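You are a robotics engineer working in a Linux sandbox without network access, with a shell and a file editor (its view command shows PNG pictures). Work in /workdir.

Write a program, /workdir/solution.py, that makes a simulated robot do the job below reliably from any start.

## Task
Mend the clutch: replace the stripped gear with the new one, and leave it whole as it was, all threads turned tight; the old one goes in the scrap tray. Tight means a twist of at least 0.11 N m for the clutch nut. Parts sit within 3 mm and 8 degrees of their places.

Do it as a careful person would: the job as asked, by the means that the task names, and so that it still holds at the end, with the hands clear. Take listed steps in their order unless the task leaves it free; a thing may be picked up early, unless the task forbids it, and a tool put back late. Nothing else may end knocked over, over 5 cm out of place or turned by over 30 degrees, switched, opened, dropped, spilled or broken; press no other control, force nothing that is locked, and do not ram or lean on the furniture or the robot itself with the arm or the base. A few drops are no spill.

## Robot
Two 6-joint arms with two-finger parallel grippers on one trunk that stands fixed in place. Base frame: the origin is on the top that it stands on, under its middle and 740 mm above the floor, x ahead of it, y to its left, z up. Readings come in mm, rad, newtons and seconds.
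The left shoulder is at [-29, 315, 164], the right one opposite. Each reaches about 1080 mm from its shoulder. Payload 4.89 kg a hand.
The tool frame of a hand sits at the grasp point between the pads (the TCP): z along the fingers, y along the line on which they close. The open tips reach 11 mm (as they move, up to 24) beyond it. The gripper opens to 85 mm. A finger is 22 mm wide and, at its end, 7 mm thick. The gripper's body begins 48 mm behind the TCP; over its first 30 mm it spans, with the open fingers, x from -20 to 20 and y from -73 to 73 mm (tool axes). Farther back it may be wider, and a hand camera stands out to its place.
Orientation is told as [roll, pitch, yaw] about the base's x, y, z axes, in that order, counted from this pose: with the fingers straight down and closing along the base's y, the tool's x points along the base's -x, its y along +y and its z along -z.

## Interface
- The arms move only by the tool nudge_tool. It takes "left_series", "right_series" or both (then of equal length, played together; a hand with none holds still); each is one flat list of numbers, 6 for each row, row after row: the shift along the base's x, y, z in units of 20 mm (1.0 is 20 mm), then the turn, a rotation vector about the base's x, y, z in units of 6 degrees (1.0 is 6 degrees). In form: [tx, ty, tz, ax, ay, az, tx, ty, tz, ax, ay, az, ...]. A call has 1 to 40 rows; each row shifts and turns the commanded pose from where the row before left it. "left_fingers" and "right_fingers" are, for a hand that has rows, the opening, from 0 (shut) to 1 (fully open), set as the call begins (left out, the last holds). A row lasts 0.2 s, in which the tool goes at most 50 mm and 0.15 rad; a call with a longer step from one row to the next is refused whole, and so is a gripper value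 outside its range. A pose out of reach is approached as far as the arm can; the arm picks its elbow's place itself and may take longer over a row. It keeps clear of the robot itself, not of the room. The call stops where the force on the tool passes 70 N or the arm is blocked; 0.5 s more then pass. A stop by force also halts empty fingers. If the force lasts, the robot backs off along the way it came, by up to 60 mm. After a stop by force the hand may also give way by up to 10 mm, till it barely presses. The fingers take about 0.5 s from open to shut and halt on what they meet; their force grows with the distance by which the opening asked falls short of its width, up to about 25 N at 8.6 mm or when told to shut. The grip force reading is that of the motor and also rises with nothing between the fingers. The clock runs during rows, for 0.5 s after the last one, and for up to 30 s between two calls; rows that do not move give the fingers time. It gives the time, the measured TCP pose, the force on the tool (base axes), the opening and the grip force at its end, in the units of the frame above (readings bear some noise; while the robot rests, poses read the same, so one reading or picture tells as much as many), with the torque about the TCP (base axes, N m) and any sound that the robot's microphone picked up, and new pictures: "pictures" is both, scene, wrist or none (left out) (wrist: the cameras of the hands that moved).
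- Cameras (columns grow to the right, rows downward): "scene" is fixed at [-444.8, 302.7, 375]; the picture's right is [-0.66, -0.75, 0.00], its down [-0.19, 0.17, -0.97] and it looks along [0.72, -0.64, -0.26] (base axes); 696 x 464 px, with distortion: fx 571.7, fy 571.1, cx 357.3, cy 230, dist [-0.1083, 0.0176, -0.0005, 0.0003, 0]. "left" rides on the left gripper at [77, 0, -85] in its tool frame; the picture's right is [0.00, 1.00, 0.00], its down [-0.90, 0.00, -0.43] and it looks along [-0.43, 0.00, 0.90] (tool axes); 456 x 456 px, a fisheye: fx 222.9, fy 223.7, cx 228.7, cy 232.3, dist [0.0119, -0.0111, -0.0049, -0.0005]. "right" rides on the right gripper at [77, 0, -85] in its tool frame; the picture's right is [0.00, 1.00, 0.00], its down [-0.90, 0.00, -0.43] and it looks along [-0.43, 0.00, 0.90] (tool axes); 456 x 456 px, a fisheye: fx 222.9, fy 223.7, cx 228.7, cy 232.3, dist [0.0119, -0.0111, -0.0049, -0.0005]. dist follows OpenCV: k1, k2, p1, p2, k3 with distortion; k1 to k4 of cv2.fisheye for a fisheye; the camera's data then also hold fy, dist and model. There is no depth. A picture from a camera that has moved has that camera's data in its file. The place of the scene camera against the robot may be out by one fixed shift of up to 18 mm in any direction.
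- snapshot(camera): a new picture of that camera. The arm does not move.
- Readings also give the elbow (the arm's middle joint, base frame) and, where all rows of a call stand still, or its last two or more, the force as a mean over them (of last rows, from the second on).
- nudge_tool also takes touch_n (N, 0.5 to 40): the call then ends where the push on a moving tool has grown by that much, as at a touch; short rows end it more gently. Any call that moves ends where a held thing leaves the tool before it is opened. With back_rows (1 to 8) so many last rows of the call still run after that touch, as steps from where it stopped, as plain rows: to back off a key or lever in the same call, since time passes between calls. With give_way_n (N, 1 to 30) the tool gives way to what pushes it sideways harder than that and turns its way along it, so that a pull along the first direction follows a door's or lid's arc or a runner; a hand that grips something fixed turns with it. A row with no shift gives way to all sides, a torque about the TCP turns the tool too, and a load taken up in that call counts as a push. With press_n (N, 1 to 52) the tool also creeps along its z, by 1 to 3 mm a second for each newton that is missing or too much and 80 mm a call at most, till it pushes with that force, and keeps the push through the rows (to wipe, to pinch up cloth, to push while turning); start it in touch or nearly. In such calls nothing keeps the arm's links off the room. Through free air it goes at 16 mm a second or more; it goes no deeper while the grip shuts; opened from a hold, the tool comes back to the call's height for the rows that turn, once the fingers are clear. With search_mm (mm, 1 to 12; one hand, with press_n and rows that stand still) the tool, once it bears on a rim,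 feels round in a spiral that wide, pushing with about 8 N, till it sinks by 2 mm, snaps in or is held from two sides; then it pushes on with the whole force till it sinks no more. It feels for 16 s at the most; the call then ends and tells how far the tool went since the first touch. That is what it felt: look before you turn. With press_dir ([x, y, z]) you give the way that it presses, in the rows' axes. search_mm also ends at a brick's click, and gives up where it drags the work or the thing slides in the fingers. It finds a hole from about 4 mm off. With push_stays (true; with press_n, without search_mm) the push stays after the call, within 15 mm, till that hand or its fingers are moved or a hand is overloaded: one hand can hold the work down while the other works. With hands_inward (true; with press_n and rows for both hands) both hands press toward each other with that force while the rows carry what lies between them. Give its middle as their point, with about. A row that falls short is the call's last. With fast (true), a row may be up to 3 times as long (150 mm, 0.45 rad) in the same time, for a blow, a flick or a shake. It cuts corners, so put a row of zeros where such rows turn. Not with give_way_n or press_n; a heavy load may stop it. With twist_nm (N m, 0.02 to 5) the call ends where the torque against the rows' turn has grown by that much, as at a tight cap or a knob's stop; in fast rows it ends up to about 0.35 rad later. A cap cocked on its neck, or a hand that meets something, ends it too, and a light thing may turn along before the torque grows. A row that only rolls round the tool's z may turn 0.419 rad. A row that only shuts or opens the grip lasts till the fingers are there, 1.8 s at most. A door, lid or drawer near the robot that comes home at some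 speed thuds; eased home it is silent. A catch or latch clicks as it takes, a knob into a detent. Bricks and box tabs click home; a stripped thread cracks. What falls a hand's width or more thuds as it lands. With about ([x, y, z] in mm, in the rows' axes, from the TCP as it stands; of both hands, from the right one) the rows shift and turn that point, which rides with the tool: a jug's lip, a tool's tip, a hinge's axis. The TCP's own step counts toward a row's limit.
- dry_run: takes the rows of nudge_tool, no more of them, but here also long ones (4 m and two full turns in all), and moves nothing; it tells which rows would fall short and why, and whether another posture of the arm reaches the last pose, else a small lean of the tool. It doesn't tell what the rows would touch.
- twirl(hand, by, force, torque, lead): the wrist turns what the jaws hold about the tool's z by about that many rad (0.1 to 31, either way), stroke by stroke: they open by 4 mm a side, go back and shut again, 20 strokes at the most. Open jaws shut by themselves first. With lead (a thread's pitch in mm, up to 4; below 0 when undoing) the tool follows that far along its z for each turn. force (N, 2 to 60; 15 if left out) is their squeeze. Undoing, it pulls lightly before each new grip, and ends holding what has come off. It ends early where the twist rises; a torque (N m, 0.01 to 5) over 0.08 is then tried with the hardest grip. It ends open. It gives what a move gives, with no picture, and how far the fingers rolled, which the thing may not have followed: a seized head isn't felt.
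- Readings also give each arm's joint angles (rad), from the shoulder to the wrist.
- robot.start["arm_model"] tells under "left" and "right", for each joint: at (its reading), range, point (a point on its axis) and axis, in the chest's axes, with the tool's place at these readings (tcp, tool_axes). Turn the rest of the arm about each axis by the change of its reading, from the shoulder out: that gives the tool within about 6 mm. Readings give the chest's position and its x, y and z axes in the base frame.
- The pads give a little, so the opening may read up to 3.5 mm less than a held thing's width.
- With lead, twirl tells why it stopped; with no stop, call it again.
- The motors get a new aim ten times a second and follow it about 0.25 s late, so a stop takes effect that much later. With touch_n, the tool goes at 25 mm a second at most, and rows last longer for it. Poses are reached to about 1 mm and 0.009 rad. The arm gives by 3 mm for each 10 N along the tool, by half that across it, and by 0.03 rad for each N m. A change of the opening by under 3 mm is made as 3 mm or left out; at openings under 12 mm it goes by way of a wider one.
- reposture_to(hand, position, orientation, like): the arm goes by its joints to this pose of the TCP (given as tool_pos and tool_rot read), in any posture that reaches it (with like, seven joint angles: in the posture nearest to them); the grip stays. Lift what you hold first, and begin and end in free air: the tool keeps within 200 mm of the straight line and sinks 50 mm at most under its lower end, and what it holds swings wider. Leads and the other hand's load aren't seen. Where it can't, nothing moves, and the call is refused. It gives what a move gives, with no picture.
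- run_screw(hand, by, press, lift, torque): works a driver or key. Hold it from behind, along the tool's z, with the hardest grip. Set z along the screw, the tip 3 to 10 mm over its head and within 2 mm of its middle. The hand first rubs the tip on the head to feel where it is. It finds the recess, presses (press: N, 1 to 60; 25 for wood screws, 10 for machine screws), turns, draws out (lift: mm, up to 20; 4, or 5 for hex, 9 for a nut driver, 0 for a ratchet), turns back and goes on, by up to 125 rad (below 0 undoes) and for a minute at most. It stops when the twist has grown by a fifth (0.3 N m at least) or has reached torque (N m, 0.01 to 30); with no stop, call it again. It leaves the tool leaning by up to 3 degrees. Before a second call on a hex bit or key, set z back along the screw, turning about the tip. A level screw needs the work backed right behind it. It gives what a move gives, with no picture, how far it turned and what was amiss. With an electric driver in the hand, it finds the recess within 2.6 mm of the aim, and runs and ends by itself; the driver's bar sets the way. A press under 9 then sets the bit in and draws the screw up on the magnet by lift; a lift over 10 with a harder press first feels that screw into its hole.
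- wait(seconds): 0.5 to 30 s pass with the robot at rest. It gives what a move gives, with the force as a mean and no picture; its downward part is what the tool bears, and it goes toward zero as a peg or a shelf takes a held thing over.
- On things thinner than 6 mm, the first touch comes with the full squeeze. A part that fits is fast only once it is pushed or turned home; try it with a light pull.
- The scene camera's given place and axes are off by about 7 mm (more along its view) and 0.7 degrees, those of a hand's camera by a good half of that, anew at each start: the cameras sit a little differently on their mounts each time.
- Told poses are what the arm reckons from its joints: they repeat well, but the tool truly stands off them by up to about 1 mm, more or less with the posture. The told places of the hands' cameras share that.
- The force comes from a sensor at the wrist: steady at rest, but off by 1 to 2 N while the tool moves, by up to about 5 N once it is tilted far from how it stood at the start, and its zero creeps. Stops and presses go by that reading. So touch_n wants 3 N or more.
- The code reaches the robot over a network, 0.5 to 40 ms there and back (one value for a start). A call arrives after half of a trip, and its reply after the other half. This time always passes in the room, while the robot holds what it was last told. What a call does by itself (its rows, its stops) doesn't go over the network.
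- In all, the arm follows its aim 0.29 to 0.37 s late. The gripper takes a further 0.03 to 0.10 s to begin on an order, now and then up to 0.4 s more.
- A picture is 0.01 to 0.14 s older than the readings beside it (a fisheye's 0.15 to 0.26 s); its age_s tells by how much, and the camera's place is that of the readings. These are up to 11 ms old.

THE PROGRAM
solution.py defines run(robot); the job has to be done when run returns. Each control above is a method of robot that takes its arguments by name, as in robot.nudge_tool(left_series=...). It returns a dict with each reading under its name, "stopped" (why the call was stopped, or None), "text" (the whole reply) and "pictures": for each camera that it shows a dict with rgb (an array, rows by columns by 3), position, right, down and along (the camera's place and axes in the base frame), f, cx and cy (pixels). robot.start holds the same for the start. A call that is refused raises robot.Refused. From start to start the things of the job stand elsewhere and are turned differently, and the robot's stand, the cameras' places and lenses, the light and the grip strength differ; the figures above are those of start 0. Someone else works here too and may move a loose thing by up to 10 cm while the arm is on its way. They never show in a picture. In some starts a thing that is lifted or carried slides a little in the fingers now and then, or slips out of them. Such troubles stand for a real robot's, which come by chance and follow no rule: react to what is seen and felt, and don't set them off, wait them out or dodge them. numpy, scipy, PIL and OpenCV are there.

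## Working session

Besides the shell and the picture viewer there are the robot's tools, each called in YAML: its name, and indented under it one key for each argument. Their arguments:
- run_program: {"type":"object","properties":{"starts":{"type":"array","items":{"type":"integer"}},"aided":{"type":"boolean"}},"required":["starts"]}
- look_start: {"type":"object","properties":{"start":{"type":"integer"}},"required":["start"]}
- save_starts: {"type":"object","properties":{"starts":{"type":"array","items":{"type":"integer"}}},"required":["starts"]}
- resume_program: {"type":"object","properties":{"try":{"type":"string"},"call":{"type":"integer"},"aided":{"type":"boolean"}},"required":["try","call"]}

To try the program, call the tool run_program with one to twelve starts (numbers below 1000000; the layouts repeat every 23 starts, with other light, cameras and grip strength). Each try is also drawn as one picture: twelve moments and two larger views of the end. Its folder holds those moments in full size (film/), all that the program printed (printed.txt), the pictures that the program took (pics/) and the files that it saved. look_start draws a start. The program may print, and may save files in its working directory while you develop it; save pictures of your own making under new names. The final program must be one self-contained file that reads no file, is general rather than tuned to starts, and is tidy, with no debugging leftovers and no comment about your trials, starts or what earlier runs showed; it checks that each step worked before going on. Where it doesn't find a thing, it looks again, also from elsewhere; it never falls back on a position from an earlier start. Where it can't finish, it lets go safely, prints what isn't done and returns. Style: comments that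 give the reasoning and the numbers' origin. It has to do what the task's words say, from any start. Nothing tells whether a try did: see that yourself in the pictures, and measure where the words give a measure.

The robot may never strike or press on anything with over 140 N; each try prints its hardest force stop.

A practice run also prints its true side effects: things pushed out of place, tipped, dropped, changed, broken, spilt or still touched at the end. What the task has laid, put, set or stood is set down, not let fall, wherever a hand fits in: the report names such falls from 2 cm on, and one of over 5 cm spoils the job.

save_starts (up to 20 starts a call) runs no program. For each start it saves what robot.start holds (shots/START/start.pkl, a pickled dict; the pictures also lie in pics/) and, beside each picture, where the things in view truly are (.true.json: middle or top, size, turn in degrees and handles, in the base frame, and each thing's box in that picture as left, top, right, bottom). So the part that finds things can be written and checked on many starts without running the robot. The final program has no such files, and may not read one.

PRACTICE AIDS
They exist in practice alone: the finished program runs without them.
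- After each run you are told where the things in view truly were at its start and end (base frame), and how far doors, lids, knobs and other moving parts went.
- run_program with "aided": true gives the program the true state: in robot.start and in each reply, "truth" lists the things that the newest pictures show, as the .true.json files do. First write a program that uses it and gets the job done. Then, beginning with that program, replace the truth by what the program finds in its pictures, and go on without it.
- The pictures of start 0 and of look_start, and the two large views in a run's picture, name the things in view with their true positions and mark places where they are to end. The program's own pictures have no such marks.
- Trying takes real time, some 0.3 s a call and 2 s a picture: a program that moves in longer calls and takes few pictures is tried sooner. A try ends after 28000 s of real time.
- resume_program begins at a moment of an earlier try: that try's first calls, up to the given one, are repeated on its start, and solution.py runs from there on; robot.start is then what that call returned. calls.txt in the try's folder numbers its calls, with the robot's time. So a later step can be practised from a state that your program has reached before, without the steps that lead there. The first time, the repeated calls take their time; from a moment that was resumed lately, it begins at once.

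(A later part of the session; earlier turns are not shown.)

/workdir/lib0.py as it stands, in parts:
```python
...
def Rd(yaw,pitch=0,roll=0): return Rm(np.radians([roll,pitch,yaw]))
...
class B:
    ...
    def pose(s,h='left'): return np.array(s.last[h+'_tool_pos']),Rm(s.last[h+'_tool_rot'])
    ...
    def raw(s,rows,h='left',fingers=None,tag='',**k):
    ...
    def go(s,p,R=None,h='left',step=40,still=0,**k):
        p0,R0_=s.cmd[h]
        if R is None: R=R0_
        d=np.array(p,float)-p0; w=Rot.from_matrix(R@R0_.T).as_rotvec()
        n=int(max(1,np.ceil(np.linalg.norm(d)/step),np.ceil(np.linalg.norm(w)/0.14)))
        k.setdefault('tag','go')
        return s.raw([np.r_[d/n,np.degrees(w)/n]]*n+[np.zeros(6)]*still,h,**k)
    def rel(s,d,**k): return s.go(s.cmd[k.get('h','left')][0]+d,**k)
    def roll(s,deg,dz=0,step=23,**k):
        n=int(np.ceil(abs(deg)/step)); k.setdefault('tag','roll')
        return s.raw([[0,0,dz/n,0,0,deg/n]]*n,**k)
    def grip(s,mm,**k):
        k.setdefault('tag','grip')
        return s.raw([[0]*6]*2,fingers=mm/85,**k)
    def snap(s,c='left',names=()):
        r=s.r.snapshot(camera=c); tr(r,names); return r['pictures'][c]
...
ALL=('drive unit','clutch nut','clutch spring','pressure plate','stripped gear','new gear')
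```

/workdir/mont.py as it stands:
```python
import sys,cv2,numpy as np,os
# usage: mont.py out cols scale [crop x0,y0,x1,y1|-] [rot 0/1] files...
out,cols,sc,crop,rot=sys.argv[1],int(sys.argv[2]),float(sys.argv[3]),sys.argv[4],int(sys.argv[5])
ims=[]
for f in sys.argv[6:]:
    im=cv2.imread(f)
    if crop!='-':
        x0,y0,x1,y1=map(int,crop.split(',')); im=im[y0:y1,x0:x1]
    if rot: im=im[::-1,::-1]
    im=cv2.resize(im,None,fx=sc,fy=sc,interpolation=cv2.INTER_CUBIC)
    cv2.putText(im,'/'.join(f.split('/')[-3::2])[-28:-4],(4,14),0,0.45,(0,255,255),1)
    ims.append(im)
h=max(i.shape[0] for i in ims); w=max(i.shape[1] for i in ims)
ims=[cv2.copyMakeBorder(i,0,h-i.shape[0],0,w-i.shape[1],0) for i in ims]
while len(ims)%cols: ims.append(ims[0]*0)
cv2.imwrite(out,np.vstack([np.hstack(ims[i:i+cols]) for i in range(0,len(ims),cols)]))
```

View /workdir/v/b.jpg

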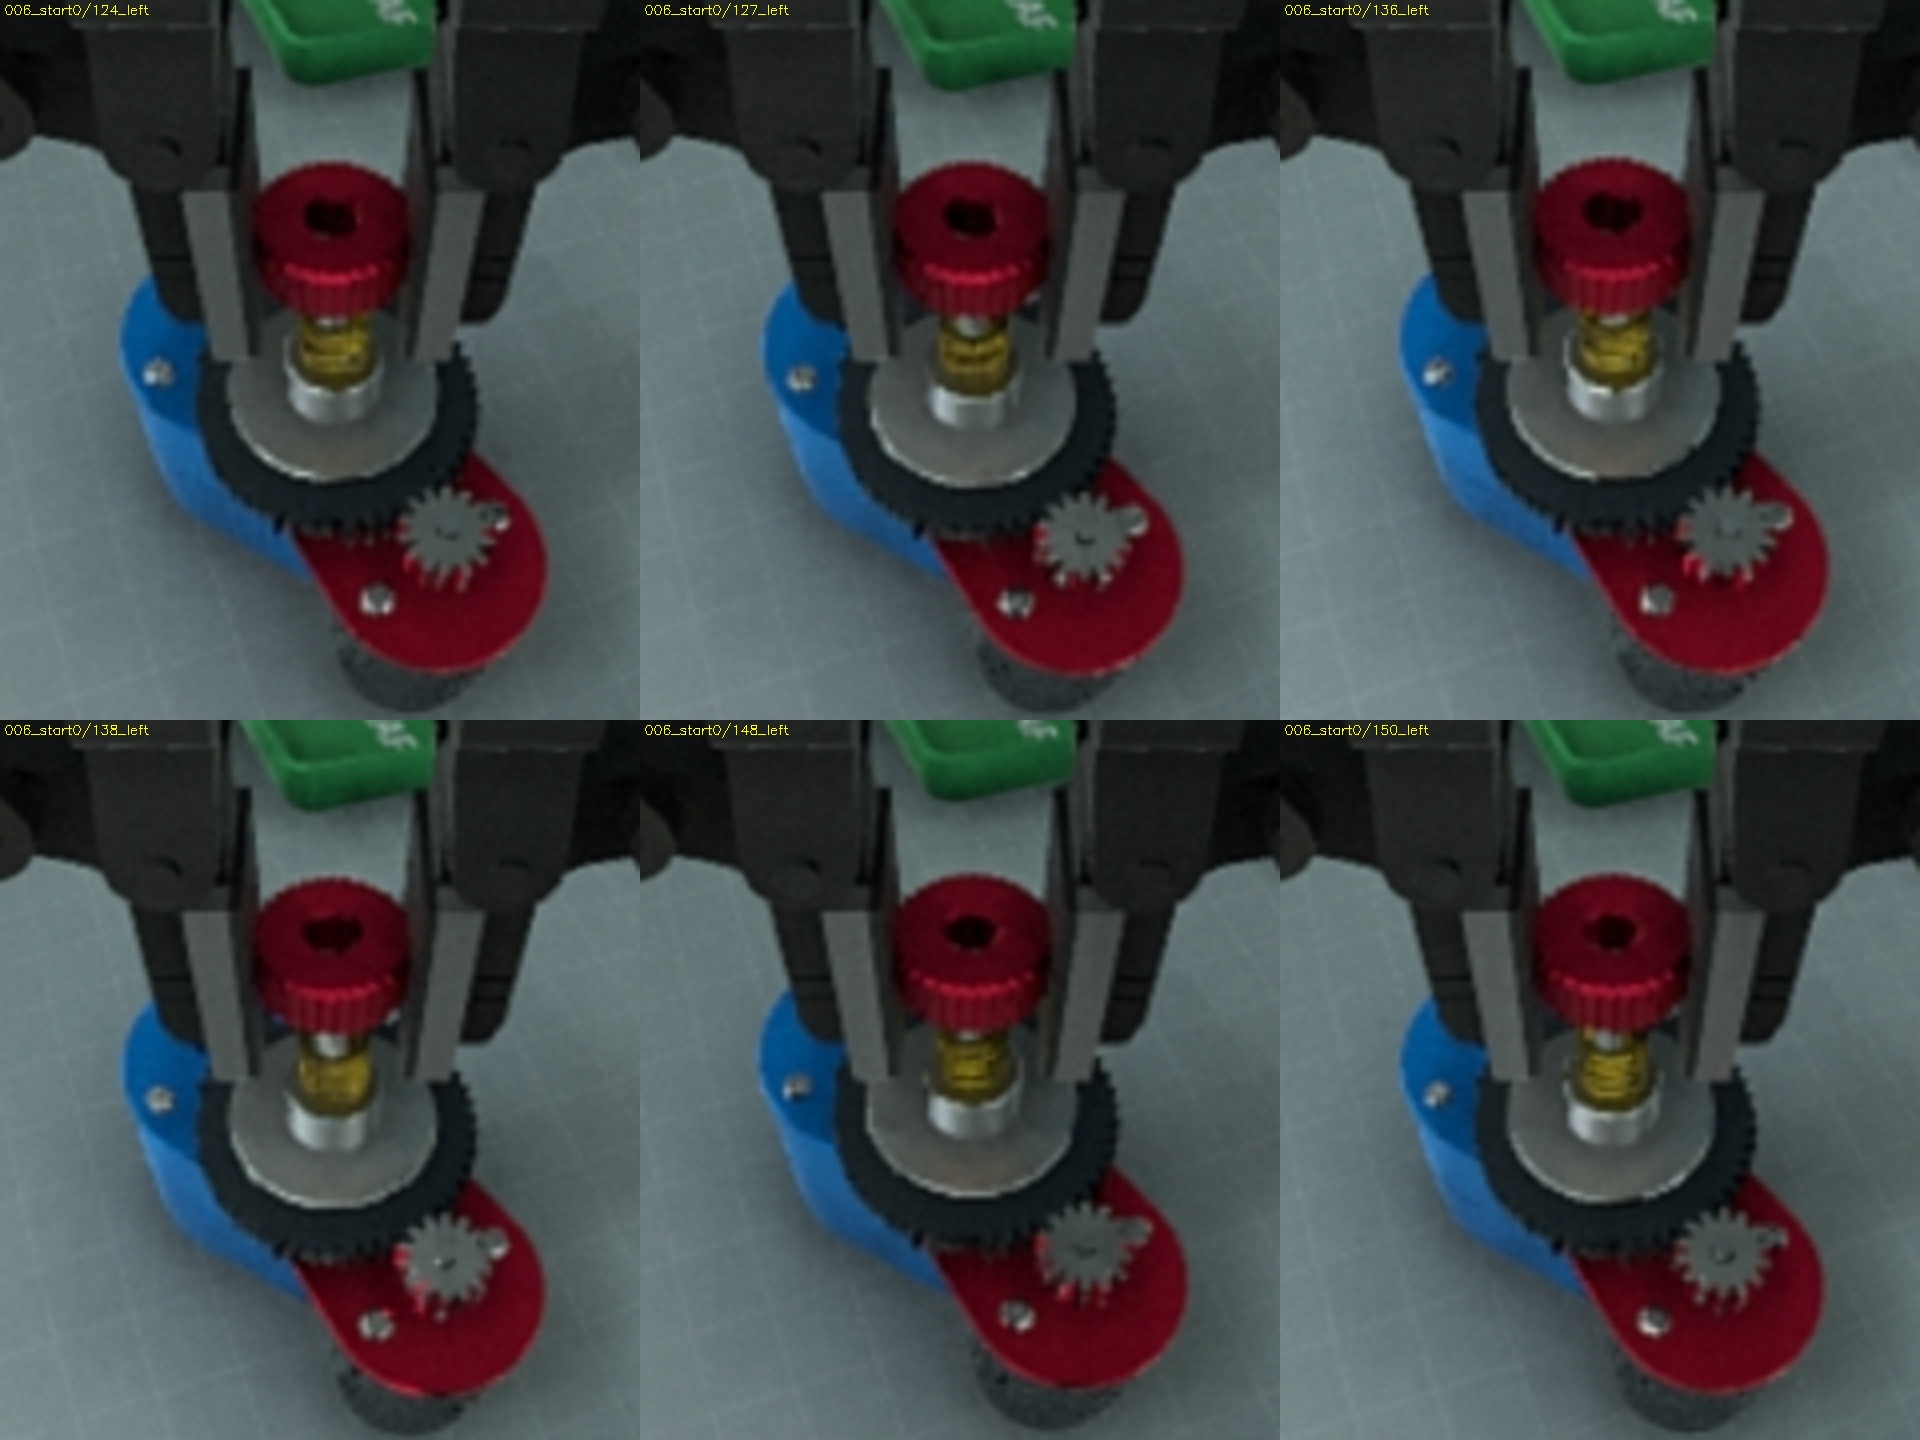

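```bash
cd /workdir; cat > ex.py <<'E'
def run(robot):
    t0=time.time()
    b=B(robot)
    S=np.array([109,-221.3,0])
    b.go(S+[0,0,160])
    b.roll(200+14)
    b.go([230,-200,160],Rd(14))
    # finger tip lengths
    for w in (85,49,22,11):
        b.grip(w)
        b.go([230,-200,32]); b.rel([0,0,-30],step=1,touch_n=3,tag='touch%d'%w); b.raw([[0]*6]*3,tag='  rest'); b.go([230,-200,40])
    b.go([230,-200,160],fingers=0.45)
    def setdown(xy,zc,w):
        b.go([*xy,170]); b.go([*xy,zc+6]); b.rel([0,0,-12],step=1,touch_n=3,tag='touch'); b.raw([[0]*6]*3,tag='  rest')
        b.grip(w); b.snap(names=ALL); b.rel([0,0,30]); b.snap(); b.go([*xy,170])
    def take(z,w):
        b.go(S+[0,0,170],fingers=w/85); b.go(S+[0,0,z],step=15); b.snap(); b.grip(0); b.snap()
        b.rel([0,0,3],still=3);b.rel([0,0,5],still=3); b.go(S+[0,0,150],step=5,still=3); b.snap(names=ALL)
    take(125,38); setdown([230,-200],27,38)
    take(105,28); setdown([230,-140],27,28)
    take(95,32); setdown([180,-130],30,32)
    b.go([109,-221,170],Rd(104))
    take(80.5,66); setdown([200,-25],28,66)
    b.go(S+[0,0,170]); b.go(S+[0,0,110],fingers=1); b.snap(); b.go(S+[0,0,80]); b.snap(); b.go(S+[0,0,170])
    print('real',time.time()-t0)
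E
cat lib0.py ex.py > solution.py
```

```text
(no output)
```

resume_program:
  try: "runs/006_start0"
  call: 126
  aided: true

```text
start 0: the program ran to its end; ended at 315 s after 103 calls; force stops 0; side effects: none; picture: runs/007_start0/film.png
truly, at the start (base frame, mm): drive unit middle [109.0, -219.0, 51.0], turned -76.0 degrees; new gear middle [155.0, -342.0, 17.0], turned -84.0 degrees; pressure plate middle [109.0, -221.0, 71.0], turned -76.0 degrees; clutch spring middle [109.0, -221.0, 85.0], turned -76.0 degrees; clutch nut middle [109.0, -221.0, 98.0], turned -76.0 degrees; stripped gear middle [109.0, -221.0, 62.0], turned -76.0 degrees; scrap tray top [200.0, -25.0, 4.0], turned -90.0 degrees; leaflet middle [382.0, -156.0, 133.0], turned -87.0 degrees; scrap tray middle [200.0, -25.0, 11.0], turned -90.0 degrees
truly, at the end (base frame, mm): drive unit middle [111.0, -219.0, 51.0], turned -74.0 degrees; new gear middle [155.0, -342.0, 17.0], turned -84.0 degrees; pressure plate middle [180.0, -130.0, 7.0], turned -75.0 degrees; clutch spring middle [230.0, -140.0, 7.0], turned -75.0 degrees; clutch nut middle [229.0, -200.0, 7.0], turned -65.0 degrees; stripped gear middle [205.0, -25.0, 8.0], turned -69.0 degrees; scrap tray top [203.0, -25.0, 4.0], turned -90.0 degrees; gear stand middle [155.0, -342.0, 9.0], turned -84.0 degrees; scrap tray middle [203.0, -25.0, 11.0], turned -90.0 degrees; leaflet middle [382.0, -156.0, 133.0], turned -87.0 degrees
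 F [0.06, 0.55, 0.44] T [-0.07, 0.02, 0.01] w 49.1 25.0 q7 3.058 
go t 294.0 [111.7, -219.3, 83.8] [0.005, 0.0, 1.78] F [-0.12, 0.28, 0.02] T [-0.06, -0.04, 0.0] w 49.1 25.3 q7 3.058 
go t 295.5 [111.5, -219.2, 88.9] [0.005, 0.0, 1.78] F [0.85, 0.43, -0.62] T [-0.02, 0.11, -0.02] w 49.1 25.2 q7 3.058 
go t 299.4 [111.5, -219.2, 150.5] [0.005, 0.0, 1.78] F [0.24, 0.73, -0.21] T [-0.08, 0.04, -0.01] w 49.1 24.8 q7 3.058 
       [('drive unit', [111.0, -219.0, 51.0], -74.0, 0), ('new gear', [155.0, -342.0, 17.0], -84.0, 0), ('pressure plate', [180.0, -130.0, 7.0], -75.0, 0), ('clutch spring', [230.0, -140.0, 7.0], -75.0, 0), ('clutch nut', [229.0, -200.0, 7.0], -65.0, 0), ('stripped gear', [112.0, -220.0, 131.0], -73.0, 0)]
go t 301.3 [202.5, -22.7, 169.4] [0.005, 0.002, 1.78] F [0.3, 0.8, -0.3] T [-0.09, 0.04, 0.0] w 49.1 25.0 q7 2.744 
go t 302.8 [202.6, -22.9, 34.0] [0.005, 0.0, 1.78] F [0.4, 0.8, 0.1] T [-0.11, 0.05, 0.0] w 48.9 23.8 q7 2.744 
touch t 305.2 [203.0, -23.3, 27.0] [0.004, 0.002, 1.78] F [0.4, 0.5, 1.0] T [-0.08, 0.04, 0.01] w 48.9 23.1 q7 2.744 ["stopped in row 10 (left hand): the force on the tool changed by as much as was asked; the commanded pose now lies on the row's line, as far along as the tool got"]
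  rest t 306.5 [203.0, -23.3, 27.0] [0.004, 0.002, 1.78] F [0.41, 0.54, 0.83] T [-0.09, 0.07, 0.01] w 48.9 24.0 q7 2.744 
grip t 307.9 [203.0, -23.3, 26.9] [0.005, 0.0, 1.78] F [0.36, 0.59, 0.58] T [-0.07, 0.06, 0.01] w 65.7 0.0 q7 2.744 
       [('drive unit', [111.0, -219.0, 51.0], -74.0, 0), ('new gear', [155.0, -342.0, 17.0], -84.0, 0), ('pressure plate', [180.0, -130.0, 7.0], -75.0, 0), ('clutch spring', [230.0, -140.0, 7.0], -75.0, 0), ('clutch nut', [229.0, -200.0, 7.0], -65.0, 0), ('stripped gear', [205.0, -25.0, 8.0], -69.0, 0)]
go t 308.8 [203.0, -23.3, 57.1] [0.004, 0.002, 1.78] F [0.1, 0.3, -0.3] T [-0.04, 0.01, 0.0] w 65.7 0.1 q7 2.744 
go t 310.1 [199.4, -24.9, 170.3] [0.004, 0.003, 1.78] F [0.3, 0.3, 0.0] T [-0.02, 0.06, -0.01] w 65.7 0.2 q7 2.752 
go t 312.0 [109.5, -221.2, 170.7] [0.002, -0.002, 1.78] F [0.7, 0.5, -0.4] T [-0.07, 0.13, -0.01] w 65.7 0.0 q7 3.063 
go t 313.1 [109.7, -221.3, 110.6] [0.01, 0.004, 1.78] F [0.5, 0.5, 0.1] T [-0.06, 0.07, 0.01] w 85.3 0.1 q7 3.06 
go t 314.0 [109.1, -220.9, 80.7] [0.01, 0.004, 1.78] F [0.1, 0.5, 0.2] T [-0.06, 0.02, 0.01] w 85.3 0.0 q7 3.061 
go t 315.3 [109.3, -220.9, 170.1] [0.01, 0.005, 1.78] F [0.3, 0.1, -0.3] T [0.01, 0.04, -0.01] w 85.3 0.0 q7 3.06 
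real 72.0161521434784
```

```bash
cd /workdir; cat $(ls -d runs/* | tail -1)/printed.txt | cut -c1-330 | grep -E "touch|rest|grip|drive|F \[[-0-9.]+, [-0-9.]+, -?[0-9]+\.[0-9][0-9]\]"
```

```text
grip t 190.8 [229.5, -200.0, 159.4] [0.002, 0.0, 0.242] F [0.15, 0.99, 0.38] T [-0.13, 0.01, 0.0] w 85.3 0.0 q7 1.337 
touch85 t 197.6 [229.4, -199.8, 10.8] [0.0, 0.0, 0.242] F [0.1, 0.7, 1.6] T [-0.09, 0.04, 0.01] w 85.3 0.5 q7 1.337 ["stopped in row 24 (left hand): the force on the tool changed by as much as was asked; the commanded pose now lies on the row's line, as far along as the tool got"]
  rest t 198.9 [229.4, -199.8, 10.8] [0.002, 0.0, 0.242] F [0.26, 0.61, 1.4] T [-0.08, 0.05, 0.03] w 85.3 0.2 q7 1.337 
grip t 201.3 [229.8, -199.7, 40.0] [0.002, 0.0, 0.242] F [0.64, 0.71, -0.28] T [-0.09, 0.11, 0.0] w 49.1 0.1 q7 1.337 
touch49 t 205.6 [229.9, -200.3, 21.0] [0.002, 0.0, 0.242] F [0.4, 0.7, 0.7] T [-0.08, 0.08, 0.01] w 49.1 0.1 q7 1.337 ["stopped in row 14 (left hand): the force on the tool changed by as much as was asked; the commanded pose now lies on the row's line, as far along as the tool got"]
  rest t 206.9 [229.9, -200.3, 21.0] [0.002, 0.0, 0.242] F [0.39, 0.46, 0.62] T [-0.06, 0.05, 0.01] w 49.1 0.0 q7 1.337 
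grip t 209.1 [230.4, -199.6, 40.3] [0.002, 0.0, 0.242] F [0.24, 0.63, -0.15] T [-0.09, 0.03, 0.01] w 22.0 0.1 q7 1.335 
touch22 t 212.8 [230.6, -200.0, 24.0] [0.002, 0.0, 0.242] F [0.9, 1.1, 0.6] T [-0.14, 0.15, 0.02] w 22.0 0.1 q7 1.335 ["stopped in row 11 (left hand): the force on the tool changed by as much as was asked; the commanded pose now lies on the row's line, as far along as the tool got"]
  rest t 214.1 [230.6, -200.0, 24.0] [0.002, 0.0, 0.242] F [0.98, 1.15, 0.5] T [-0.12, 0.12, 0.01] w 22.0 0.0 q7 1.335 
grip t 216.3 [229.6, -199.8, 39.9] [0.002, 0.0, 0.242] F [-0.31, 0.27, -0.64] T [-0.05, -0.02, -0.01] w 11.2 0.0 q7 1.335 
touch11 t 219.8 [230.1, -199.9, 23.9] [0.002, 0.0, 0.242] F [0.1, 0.8, 0.5] T [-0.09, 0.03, 0.01] w 11.2 0.1 q7 1.335 ["stopped in row 10 (left hand): the force on the tool changed by as much as was asked; the commanded pose now lies on the row's line, as far along as the tool got"]
  rest t 221.1 [230.1, -199.9, 23.9] [0.002, 0.0, 0.242] F [0.15, 0.67, 0.4] T [-0.09, 0.03, 0.0] w 11.2 0.0 q7 1.335 
grip t 227.4 [108.6, -221.3, 125.0] [0.002, 0.0, 0.243] F [0.33, 0.43, 0.38] T [-0.09, 0.08, 0.01] w 21.6 24.5 q7 1.527 
go t 230.5 [108.8, -221.4, 133.0] [0.002, 0.0, 0.243] F [0.16, 0.77, -0.69] T [-0.09, 0.01, 0.0] w 21.6 24.7 q7 1.527 
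go t 232.6 [108.6, -221.2, 150.4] [0.002, 0.0, 0.243] F [0.27, 0.09, -0.46] T [0.0, 0.05, 0.01] w 21.6 24.8 q7 1.527 
       [('drive unit', [108.0, -219.0, 51.0], -75.0, 0), ('new gear', [155.0, -342.0, 17.0], -84.0, 0), ('pressure plate', [109.0, -221.0, 72.0], -75.0, 0), ('clutch spring', [109.0, -221.0, 85.0], -75.0, 0), ('clutch nut', [109.0, -221.0, 130.0], -65.0, 0), ('stripped gear', [109.0, -221.0, 62.0], -75.0, 0)]
touch t 237.9 [229.4, -200.1, 27.1] [0.002, 0.0, 0.243] F [0.5, 0.5, 0.9] T [-0.06, 0.07, 0.04] w 21.6 25.3 q7 1.337 ["stopped in row 9 (left hand): the force on the tool changed by as much as was asked; the commanded pose now lies on the row's line, as far along as the tool got"]
  rest t 239.2 [229.4, -200.1, 27.1] [0.002, 0.0, 0.243] F [0.51, 0.57, 0.52] T [-0.1, 0.06, 0.03] w 21.6 24.9 q7 1.337 
grip t 240.5 [229.4, -200.1, 27.1] [0.002, 0.0, 0.243] F [0.5, 0.62, 0.3] T [-0.08, 0.08, 0.02] w 37.7 0.1 q7 1.337 
       [('drive unit', [108.0, -219.0, 51.0], -75.0, 0), ('new gear', [155.0, -342.0, 17.0], -84.0, 0), ('pressure plate', [109.0, -221.0, 72.0], -75.0, 0), ('clutch spring', [109.0, -221.0, 85.0], -75.0, 0), ('clutch nut', [229.0, -200.0, 7.0], -65.0, 0), ('stripped gear', [109.0, -221.0, 62.0], -75.0, 0)]
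grip t 247.3 [109.2, -221.3, 105.1] [0.002, 0.0, 0.243] F [0.45, 0.48, 0.14] T [-0.03, 0.09, 0.02] w 11.2 25.1 q7 1.527 
go t 250.3 [109.3, -221.2, 113.1] [0.002, 0.0, 0.243] F [0.54, 0.45, -0.53] T [-0.04, 0.07, 0.0] w 11.2 24.5 q7 1.527 
go t 253.2 [109.2, -221.5, 149.5] [0.002, 0.0, 0.243] F [0.19, 1.12, -1.01] T [-0.19, 0.03, -0.01] w 11.2 24.7 q7 1.527 
       [('drive unit', [108.0, -219.0, 51.0], -75.0, 0), ('new gear', [155.0, -342.0, 17.0], -84.0, 0), ('pressure plate', [109.0, -222.0, 72.0], -75.0, 0), ('clutch spring', [109.0, -221.0, 130.0], -75.0, 1), ('clutch nut', [229.0, -200.0, 7.0], -65.0, 0), ('stripped gear', [109.0, -222.0, 62.0], -75.0, 0)]
touch t 258.5 [230.4, -140.4, 27.2] [0.0, 0.0, 0.243] F [0.6, 0.5, 0.7] T [-0.08, 0.07, 0.0] w 11.2 25.2 q7 1.288 ["stopped in row 9 (left hand): the force on the tool changed by as much as was asked; the commanded pose now lies on the row's line, as far along as the tool got"]
  rest t 259.8 [230.4, -140.4, 27.2] [0.0, 0.0, 0.243] F [0.68, 0.29, 0.43] T [-0.02, 0.07, -0.01] w 11.2 24.6 q7 1.288 
grip t 261.1 [230.7, -140.0, 27.0] [0.0, 0.0, 0.243] F [0.71, 0.23, 0.25] T [-0.02, 0.12, 0.01] w 28.4 0.0 q7 1.286 
       [('drive unit', [108.0, -219.0, 51.0], -75.0, 0), ('new gear', [155.0, -342.0, 17.0], -84.0, 0), ('pressure plate', [109.0, -222.0, 72.0], -75.0, 0), ('clutch spring', [230.0, -140.0, 7.0], -75.0, 0), ('clutch nut', [229.0, -200.0, 7.0], -65.0, 0), ('stripped gear', [109.0, -222.0, 62.0], -75.0, 0)]
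grip t 267.9 [109.2, -220.8, 94.9] [0.0, 0.0, 0.243] F [0.64, 0.59, -0.1] T [-0.1, 0.09, 0.02] w 16.0 25.1 q7 1.527 
go t 269.4 [109.2, -220.9, 97.8] [0.0, 0.0, 0.243] F [0.97, 0.73, -0.43] T [-0.15, 0.15, 0.0] w 16.0 24.9 q7 1.527 
go t 270.9 [109.2, -220.8, 102.9] [0.0, 0.0, 0.243] F [0.84, 0.58, -0.37] T [-0.1, 0.15, -0.01] w 16.0 24.7 q7 1.527 
go t 274.2 [109.2, -220.9, 150.0] [0.0, 0.0, 0.243] F [0.56, 0.73, -0.79] T [-0.1, 0.1, 0.0] w 16.0 24.8 q7 1.527 
       [('drive unit', [108.0, -219.0, 51.0], -75.0, 0), ('new gear', [155.0, -342.0, 17.0], -84.0, 0), ('pressure plate', [109.0, -221.0, 127.0], -75.0, 0), ('clutch spring', [230.0, -140.0, 7.0], -75.0, 0), ('clutch nut', [229.0, -200.0, 7.0], -65.0, 0), ('stripped gear', [109.0, -222.0, 62.0], -75.0, 0)]
touch t 279.4 [179.9, -129.9, 29.7] [0.0, 0.0, 0.243] F [0.1, 0.8, 0.4] T [-0.1, 0.0, 0.0] w 16.0 24.6 q7 1.358 ["stopped in row 9 (left hand): the force on the tool changed by as much as was asked; the commanded pose now lies on the row's line, as far along as the tool got"]
  rest t 280.7 [179.9, -129.9, 29.7] [0.0, 0.0, 0.243] F [0.35, 0.43, 0.36] T [-0.05, 0.01, 0.01] w 16.0 24.3 q7 1.358 
grip t 282.1 [179.9, -129.9, 29.7] [0.0, 0.0, 0.243] F [0.35, 0.43, 0.21] T [-0.03, 0.04, 0.02] w 32.1 0.1 q7 1.358 
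       [('drive unit', [108.0, -219.0, 51.0], -75.0, 0), ('new gear', [155.0, -342.0, 17.0], -84.0, 0), ('pressure plate', [180.0, -130.0, 7.0], -75.0, 0), ('clutch spring', [230.0, -140.0, 7.0], -75.0, 0), ('clutch nut', [229.0, -200.0, 7.0], -65.0, 0), ('stripped gear', [109.0, -222.0, 62.0], -75.0, 0)]
grip t 292.4 [111.7, -219.2, 80.8] [0.005, 0.0, 1.78] F [0.06, 0.55, 0.44] T [-0.07, 0.02, 0.01] w 49.1 25.0 q7 3.058 
go t 294.0 [111.7, -219.3, 83.8] [0.005, 0.0, 1.78] F [-0.12, 0.28, 0.02] T [-0.06, -0.04, 0.0] w 49.1 25.3 q7 3.058 
go t 295.5 [111.5, -219.2, 88.9] [0.005, 0.0, 1.78] F [0.85, 0.43, -0.62] T [-0.02, 0.11, -0.02] w 49.1 25.2 q7 3.058 
go t 299.4 [111.5, -219.2, 150.5] [0.005, 0.0, 1.78] F [0.24, 0.73, -0.21] T [-0.08, 0.04, -0.01] w 49.1 24.8 q7 3.058 
       [('drive unit', [111.0, -219.0, 51.0], -74.0, 0), ('new gear', [155.0, -342.0, 17.0], -84.0, 0), ('pressure plate', [180.0, -130.0, 7.0], -75.0, 0), ('clutch spring', [230.0, -140.0, 7.0], -75.0, 0), ('clutch nut', [229.0, -200.0, 7.0], -65.0, 0), ('stripped gear', [112.0, -220.0, 131.0], -73.0, 0)]
touch t 305.2 [203.0, -23.3, 27.0] [0.004, 0.002, 1.78] F [0.4, 0.5, 1.0] T [-0.08, 0.04, 0.01] w 48.9 23.1 q7 2.744 ["stopped in row 10 (left hand): the force on the tool changed by as much as was asked; the commanded pose now lies on the row's line, as far along as the tool got"]
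  rest t 306.5 [203.0, -23.3, 27.0] [0.004, 0.002, 1.78] F [0.41, 0.54, 0.83] T [-0.09, 0.07, 0.01] w 48.9 24.0 q7 2.744 
grip t 307.9 [203.0, -23.3, 26.9] [0.005, 0.0, 1.78] F [0.36, 0.59, 0.58] T [-0.07, 0.06, 0.01] w 65.7 0.0 q7 2.744 
       [('drive unit', [111.0, -219.0, 51.0], -74.0, 0), ('new gear', [155.0, -342.0, 17.0], -84.0, 0), ('pressure plate', [180.0, -130.0, 7.0], -75.0, 0), ('clutch spring', [230.0, -140.0, 7.0], -75.0, 0), ('clutch nut', [229.0, -200.0, 7.0], -65.0, 0), ('stripped gear', [205.0, -25.0, 8.0], -69.0, 0)]
```

```bash
cd /workdir; R=$(ls -d runs/* | tail -1); P=$R/pics; ls $P/*_left.png | wc -l; python3 mont.py v/b.jpg 6 2.2 150,170,300,360 1 $(ls $P/*_left.png | tail -22);
```

```text
22
```

View /workdir/v/b.jpg

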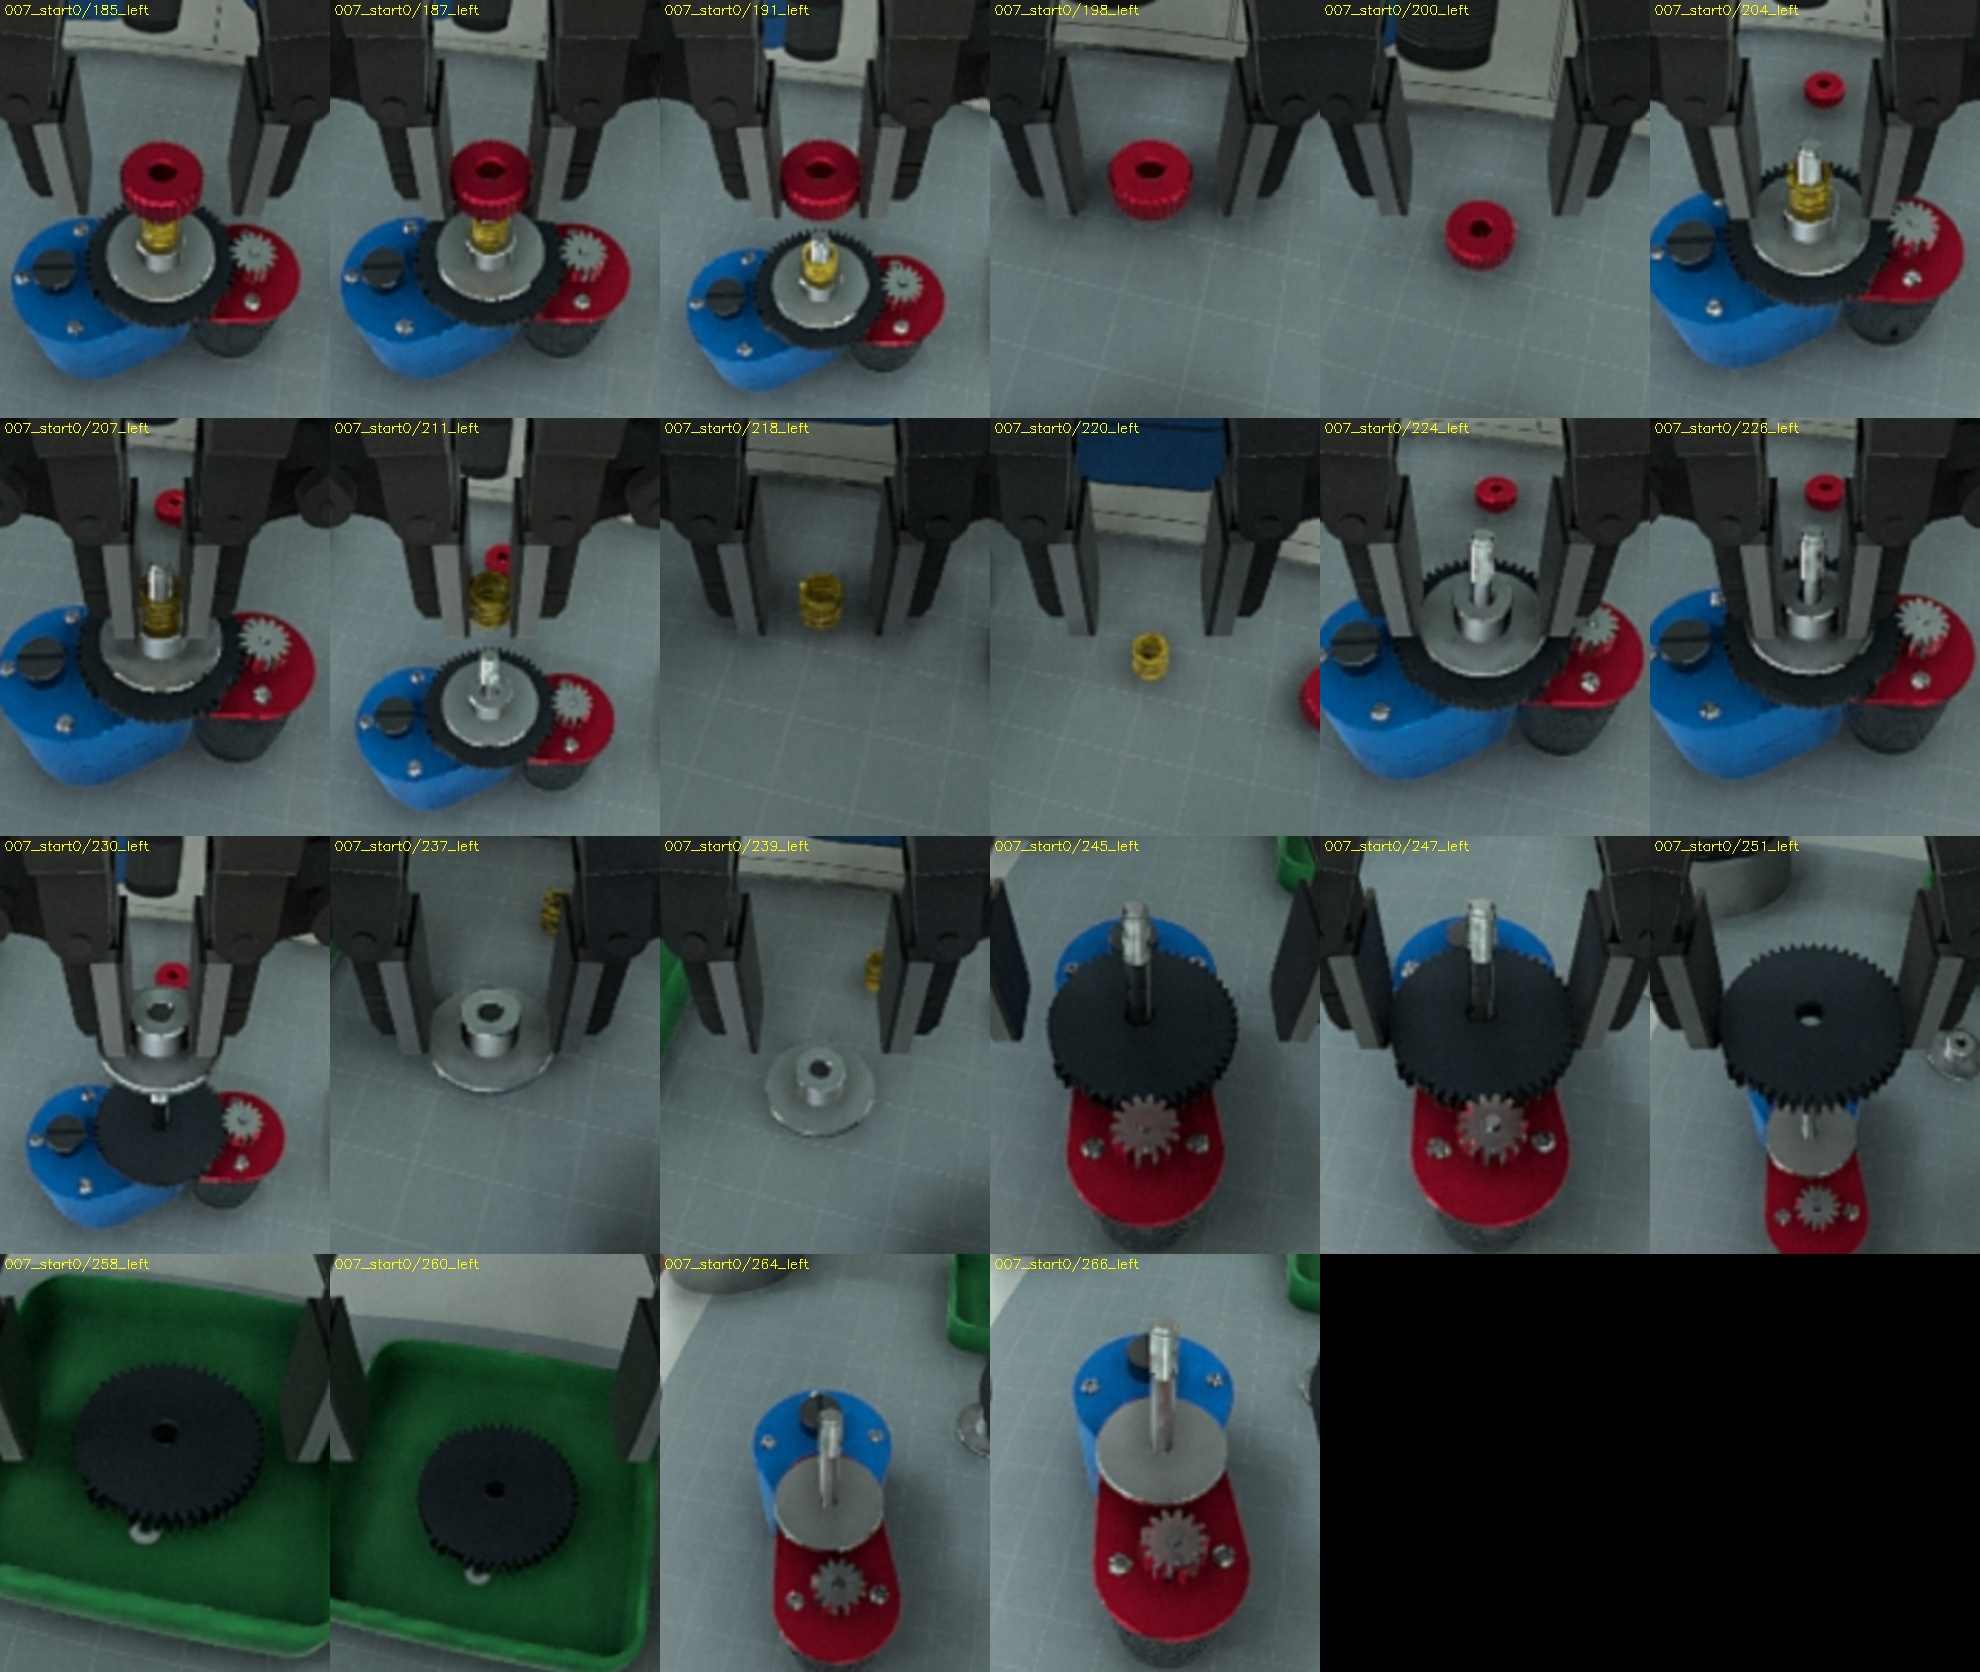

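```bash
cd /workdir; R=$(ls -d runs/* | tail -1); P=$R/pics; python3 mont.py v/b.jpg 4 6 190,235,270,345 1 $P/{230,237,224,266,245,251,211,191}_left.png; tail -2 $R/calls.txt
```

```text
228 314.0 s snapshot
229 315.3 s nudge_tool
```

View /workdir/v/b.jpg

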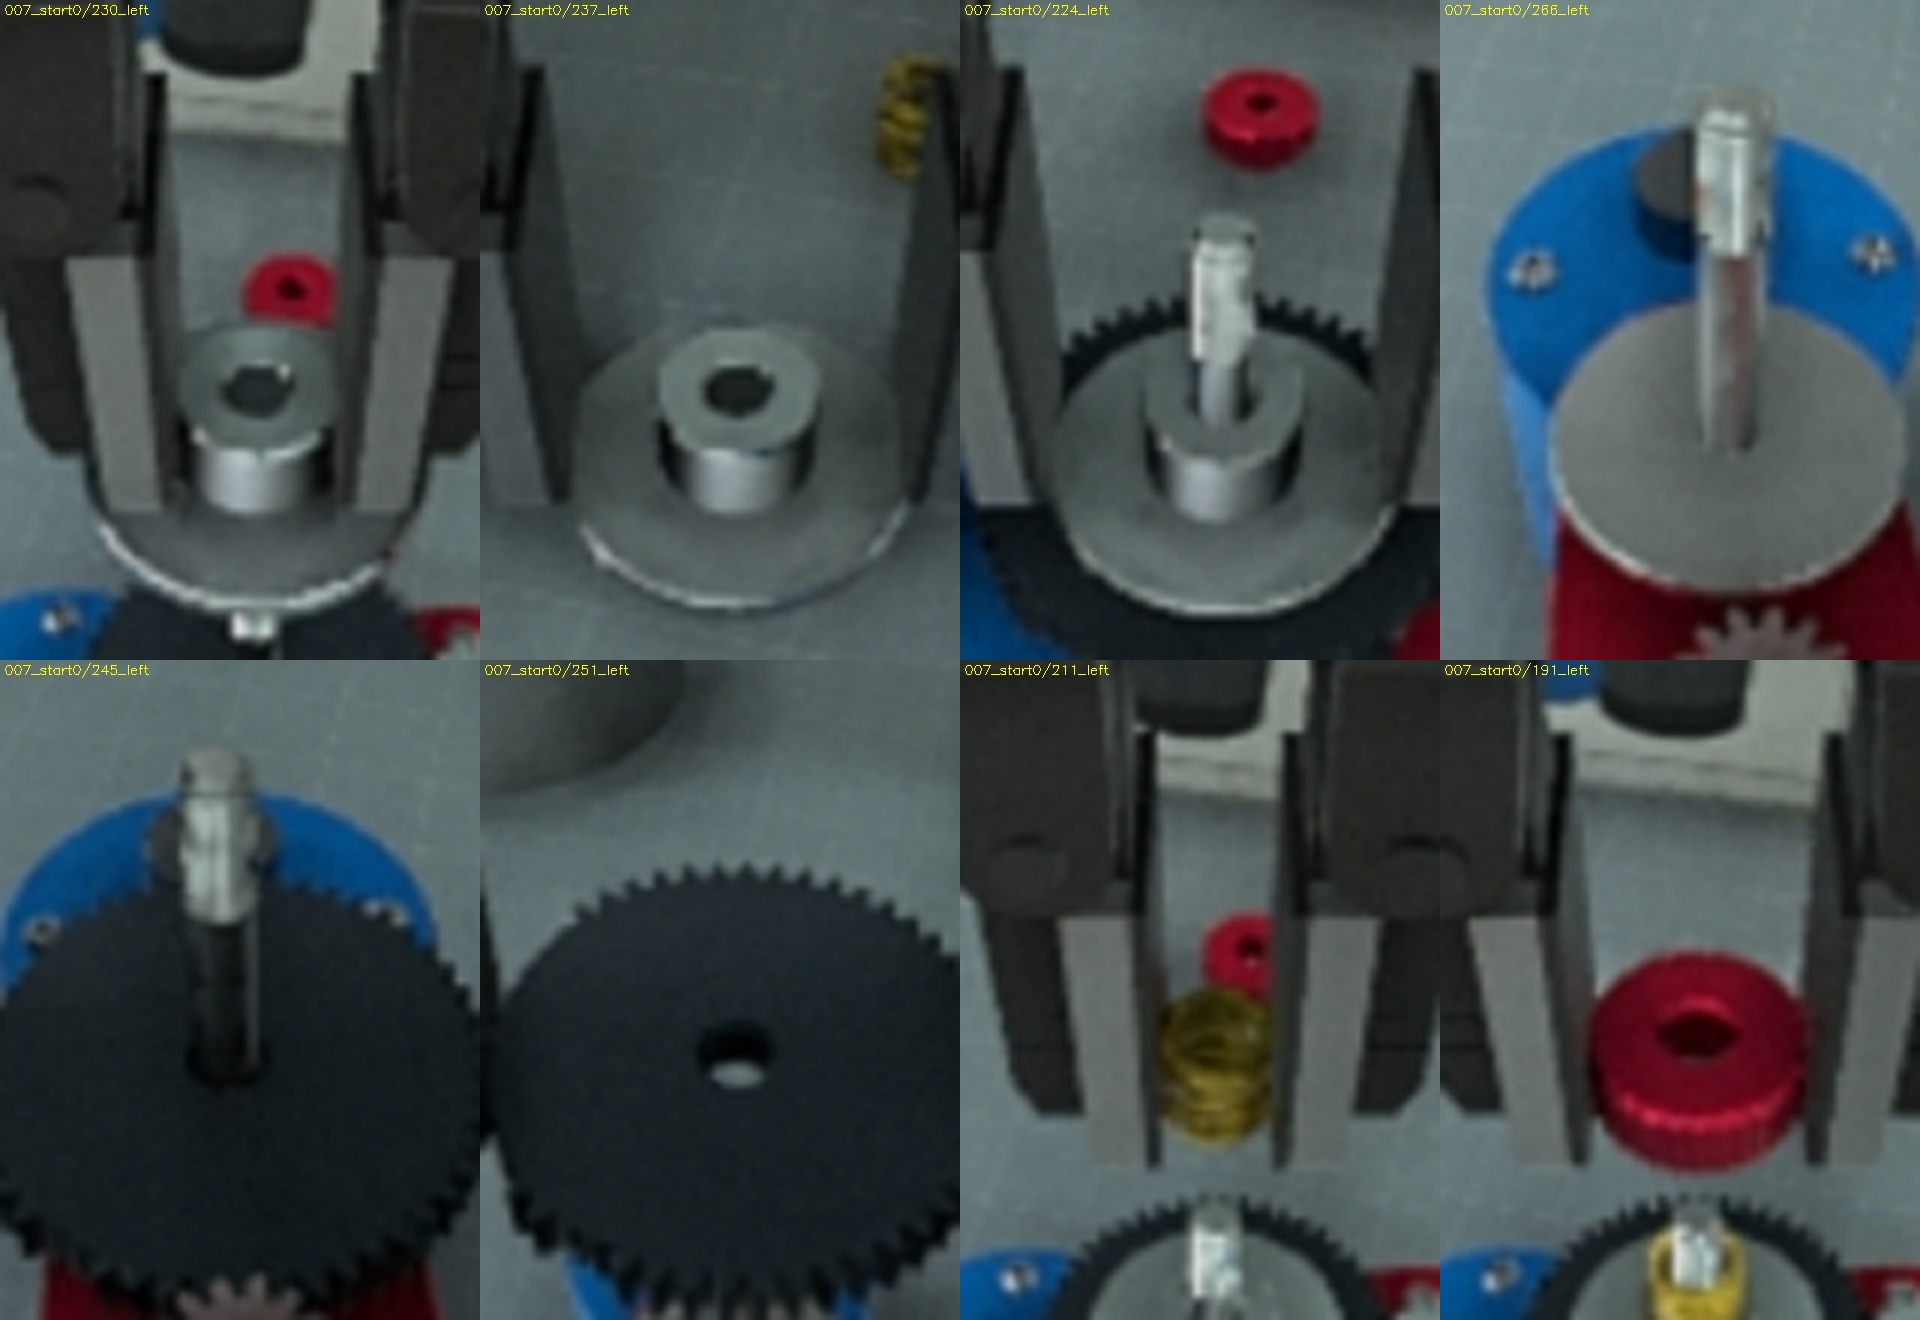

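```bash
cd /workdir; python3 - <<'E'
import json
L=[]
for s in range(23):
    T={}
    for c in ['scene','left','right']:
        for t in json.load(open(f'shots/{s}/pics/000_{c}.true.json'))['things']:
            if 'centre' in t: T[t['name']]=t
    L.append((T['clutch nut']['centre'][:2],T['new gear']['centre'][:2]))
open('ex.py','w').write('L=%r\n'%L+'''
def run(robot):
    b=B(robot)
    b.go([200,-850,330],Rd(-40),h='right')
    b.go([-130,-780,330],Rd(-100),h='right')
    b.go([-270,-570,380],Rd(-130),h='right')
    print(b.last['right_joint angles'])
    b.go([200,-180,250],Rd(-70))
    p0=b.pose()[0]
    why=set()
    for i,(u,g) in enumerate(L):
        for nm,xy,z in(('unit',u,80),('gear',g,35)):
            if nm=='unit' and i not in (0,5,6,8,12,17,19,22): continue
            s=''
            for yaw in range(-230,91,20):
                d=np.array([*xy,200])-p0
                rows=np.array([[0,0,0,0,0,yaw+70],[*d,0,0,0],[0,0,z-200,0,0,0]])/[20,20,20,6,6,6]
                r=robot.dry_run(left_series=[float(x) for x in rows.ravel()])
                t=r['text']
                ok='fall short' not in t
                s+='.' if ok else ('O' if 'other arm' in t else 'X')
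                why.add(t[:75])
            print(i,nm,xy,s)
    print(why)
''')
E
cat lib0.py ex.py > solution.py
```

```text
(no output)
```

run_program:
  starts: [0]
  aided: true

```text
start 0: the program ran to its end; ended at 13 s after 531 calls; force stops 0; side effects: none; picture: runs/008_start0/film.png
truly, at the start (base frame, mm): drive unit middle [109.0, -219.0, 51.0], turned -76.0 degrees; new gear middle [155.0, -342.0, 17.0], turned -84.0 degrees; pressure plate middle [109.0, -221.0, 71.0], turned -76.0 degrees; clutch spring middle [109.0, -221.0, 85.0], turned -76.0 degrees; clutch nut middle [109.0, -221.0, 98.0], turned -76.0 degrees; stripped gear middle [109.0, -221.0, 62.0], turned -76.0 degrees; scrap tray top [200.0, -25.0, 4.0], turned -90.0 degrees; leaflet middle [382.0, -156.0, 133.0], turned -87.0 degrees; scrap tray middle [200.0, -25.0, 11.0], turned -90.0 degrees
truly, at the end (base frame, mm): drive unit middle [109.0, -219.0, 51.0], turned -76.0 degrees; new gear middle [155.0, -342.0, 17.0], turned -84.0 degrees; pressure plate middle [109.0, -221.0, 71.0], turned -76.0 degrees; clutch spring middle [109.0, -221.0, 85.0], turned -76.0 degrees; clutch nut middle [109.0, -221.0, 98.0], turned -76.0 degrees; stripped gear middle [109.0, -221.0, 62.0], turned -76.0 degrees; scrap tray top [200.0, -25.0, 4.0], turned -90.0 degrees; leaflet middle [382.0, -156.0, 133.0], turned -87.0 degrees; scrap tray middle [200.0, -25.0, 11.0], turned -90.0 degrees; gear stand middle [155.0, -342.0, 9.0], turned -84.0 degrees
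go t 2.7 [200.2, -850.2, 330.3] [0.002, 0.0, -0.695] F [-0.1, 0.3, -0.4] T [-0.04, -0.01, 0.03] w 85.3 0.0 q7 -0.862 ["right joints allow a turn about the tool's z of: [3.84, -2.094]"]
go t 5.2 [-130.5, -779.9, 330.3] [0.0, 0.004, -1.742] F [-0.2, -0.3, 0.5] T [0.05, -0.02, 0.03] w 85.3 0.0 q7 -0.651 ["right joints allow a turn about the tool's z of: [3.665, -2.269]"]
go t 7.1 [-243.6, -610.9, 370.5] [-0.002, 0.003, -2.169] F [0.5, -0.4, -0.3] T [0.07, 0.07, 0.03] w 85.3 0.1 q7 -0.792 ['right hand out of reach, approached as far as the arm can: row 6 (row 6: joint 1 at its end (1 is at the shoulder); short by 13.0 mm and 0.017 rad)', "right joints allow a turn about the tool's z of: [3.84, -2.269]"]
[-2.96, -0.374, 0.0, 1.81, 1.435, 1.574, -0.792]
go t 9.7 [199.7, -180.7, 249.9] [0.004, 0.004, -1.224] F [-0.1, 0.7, 0.3] T [-0.11, 0.02, 0.02] w 85.3 0.0 q7 -0.098 
0 unit [109.0, -221.0] .................
0 gear [155.0, -342.0] OOOOOOOOOOOOOOOOO
1 gear [161.0, -327.0] OOO....XOOOOOOOOX
2 gear [163.0, -313.0] OOX.....XOOX.OOO.
3 gear [150.0, -312.0] OOO.....OOOO.OOOO
4 gear [229.0, -344.0] .................
5 unit [79.0, -132.0] .................
5 gear [131.0, -280.0] XXXX.....XXXX.OOO
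6 unit [57.0, -183.0] .................
6 gear [192.0, -312.0] X.......XX...OO..
7 gear [98.0, -297.0] OOOOXOOOXOOOOXOOO
8 unit [5.0, -155.0] XXXXXXXXXXXXXXXXX
8 gear [30.0, -270.0] OXXXX.....XXXX.OO
9 gear [150.0, -300.0] OOX.....XOOX.OOO.
10 gear [34.0, -288.0] OXOOOX....XOOOXOO
11 gear [162.0, -318.0] OOX....XOOOXOOOOX
12 unit [60.0, -131.0] .................
12 gear [253.0, -245.0] .................
13 gear [232.0, -366.0] OOOOOOOOOOOOOOOOO
14 gear [173.0, -331.0] OOX....XOOOXOOOOX
15 gear [255.0, -300.0] .................
16 gear [216.0, -352.0] ............OO...
17 unit [289.0, -312.0] .................
17 gear [151.0, -313.0] OOO.....OOOO.OOOO
18 gear [146.0, -307.0] OOO.....XOOO.OOOO
19 unit [71.0, -189.0] .................
19 gear [198.0, -332.0] X......XXX..OOO.X
20 gear [199.0, -336.0] X......XXX..OOO.X
21 gear [257.0, -293.0] .................
22 unit [63.0, -180.0] .................
22 gear [208.0, -378.0] OOOOOOOOOOOOOOOOO
{'left hand would fall short: row 2, 3 (row 2: the arm would meet the other a', "left hand would fall short: row 3 (row 3: the arm would meet the robot's bo", 'left hand would fall short: row 2 (row 2: the arm would meet the other arm;', 'left hand would fall short: row 3 (row 3: the arm would meet the other arm;', 'every row is in reach'}
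```

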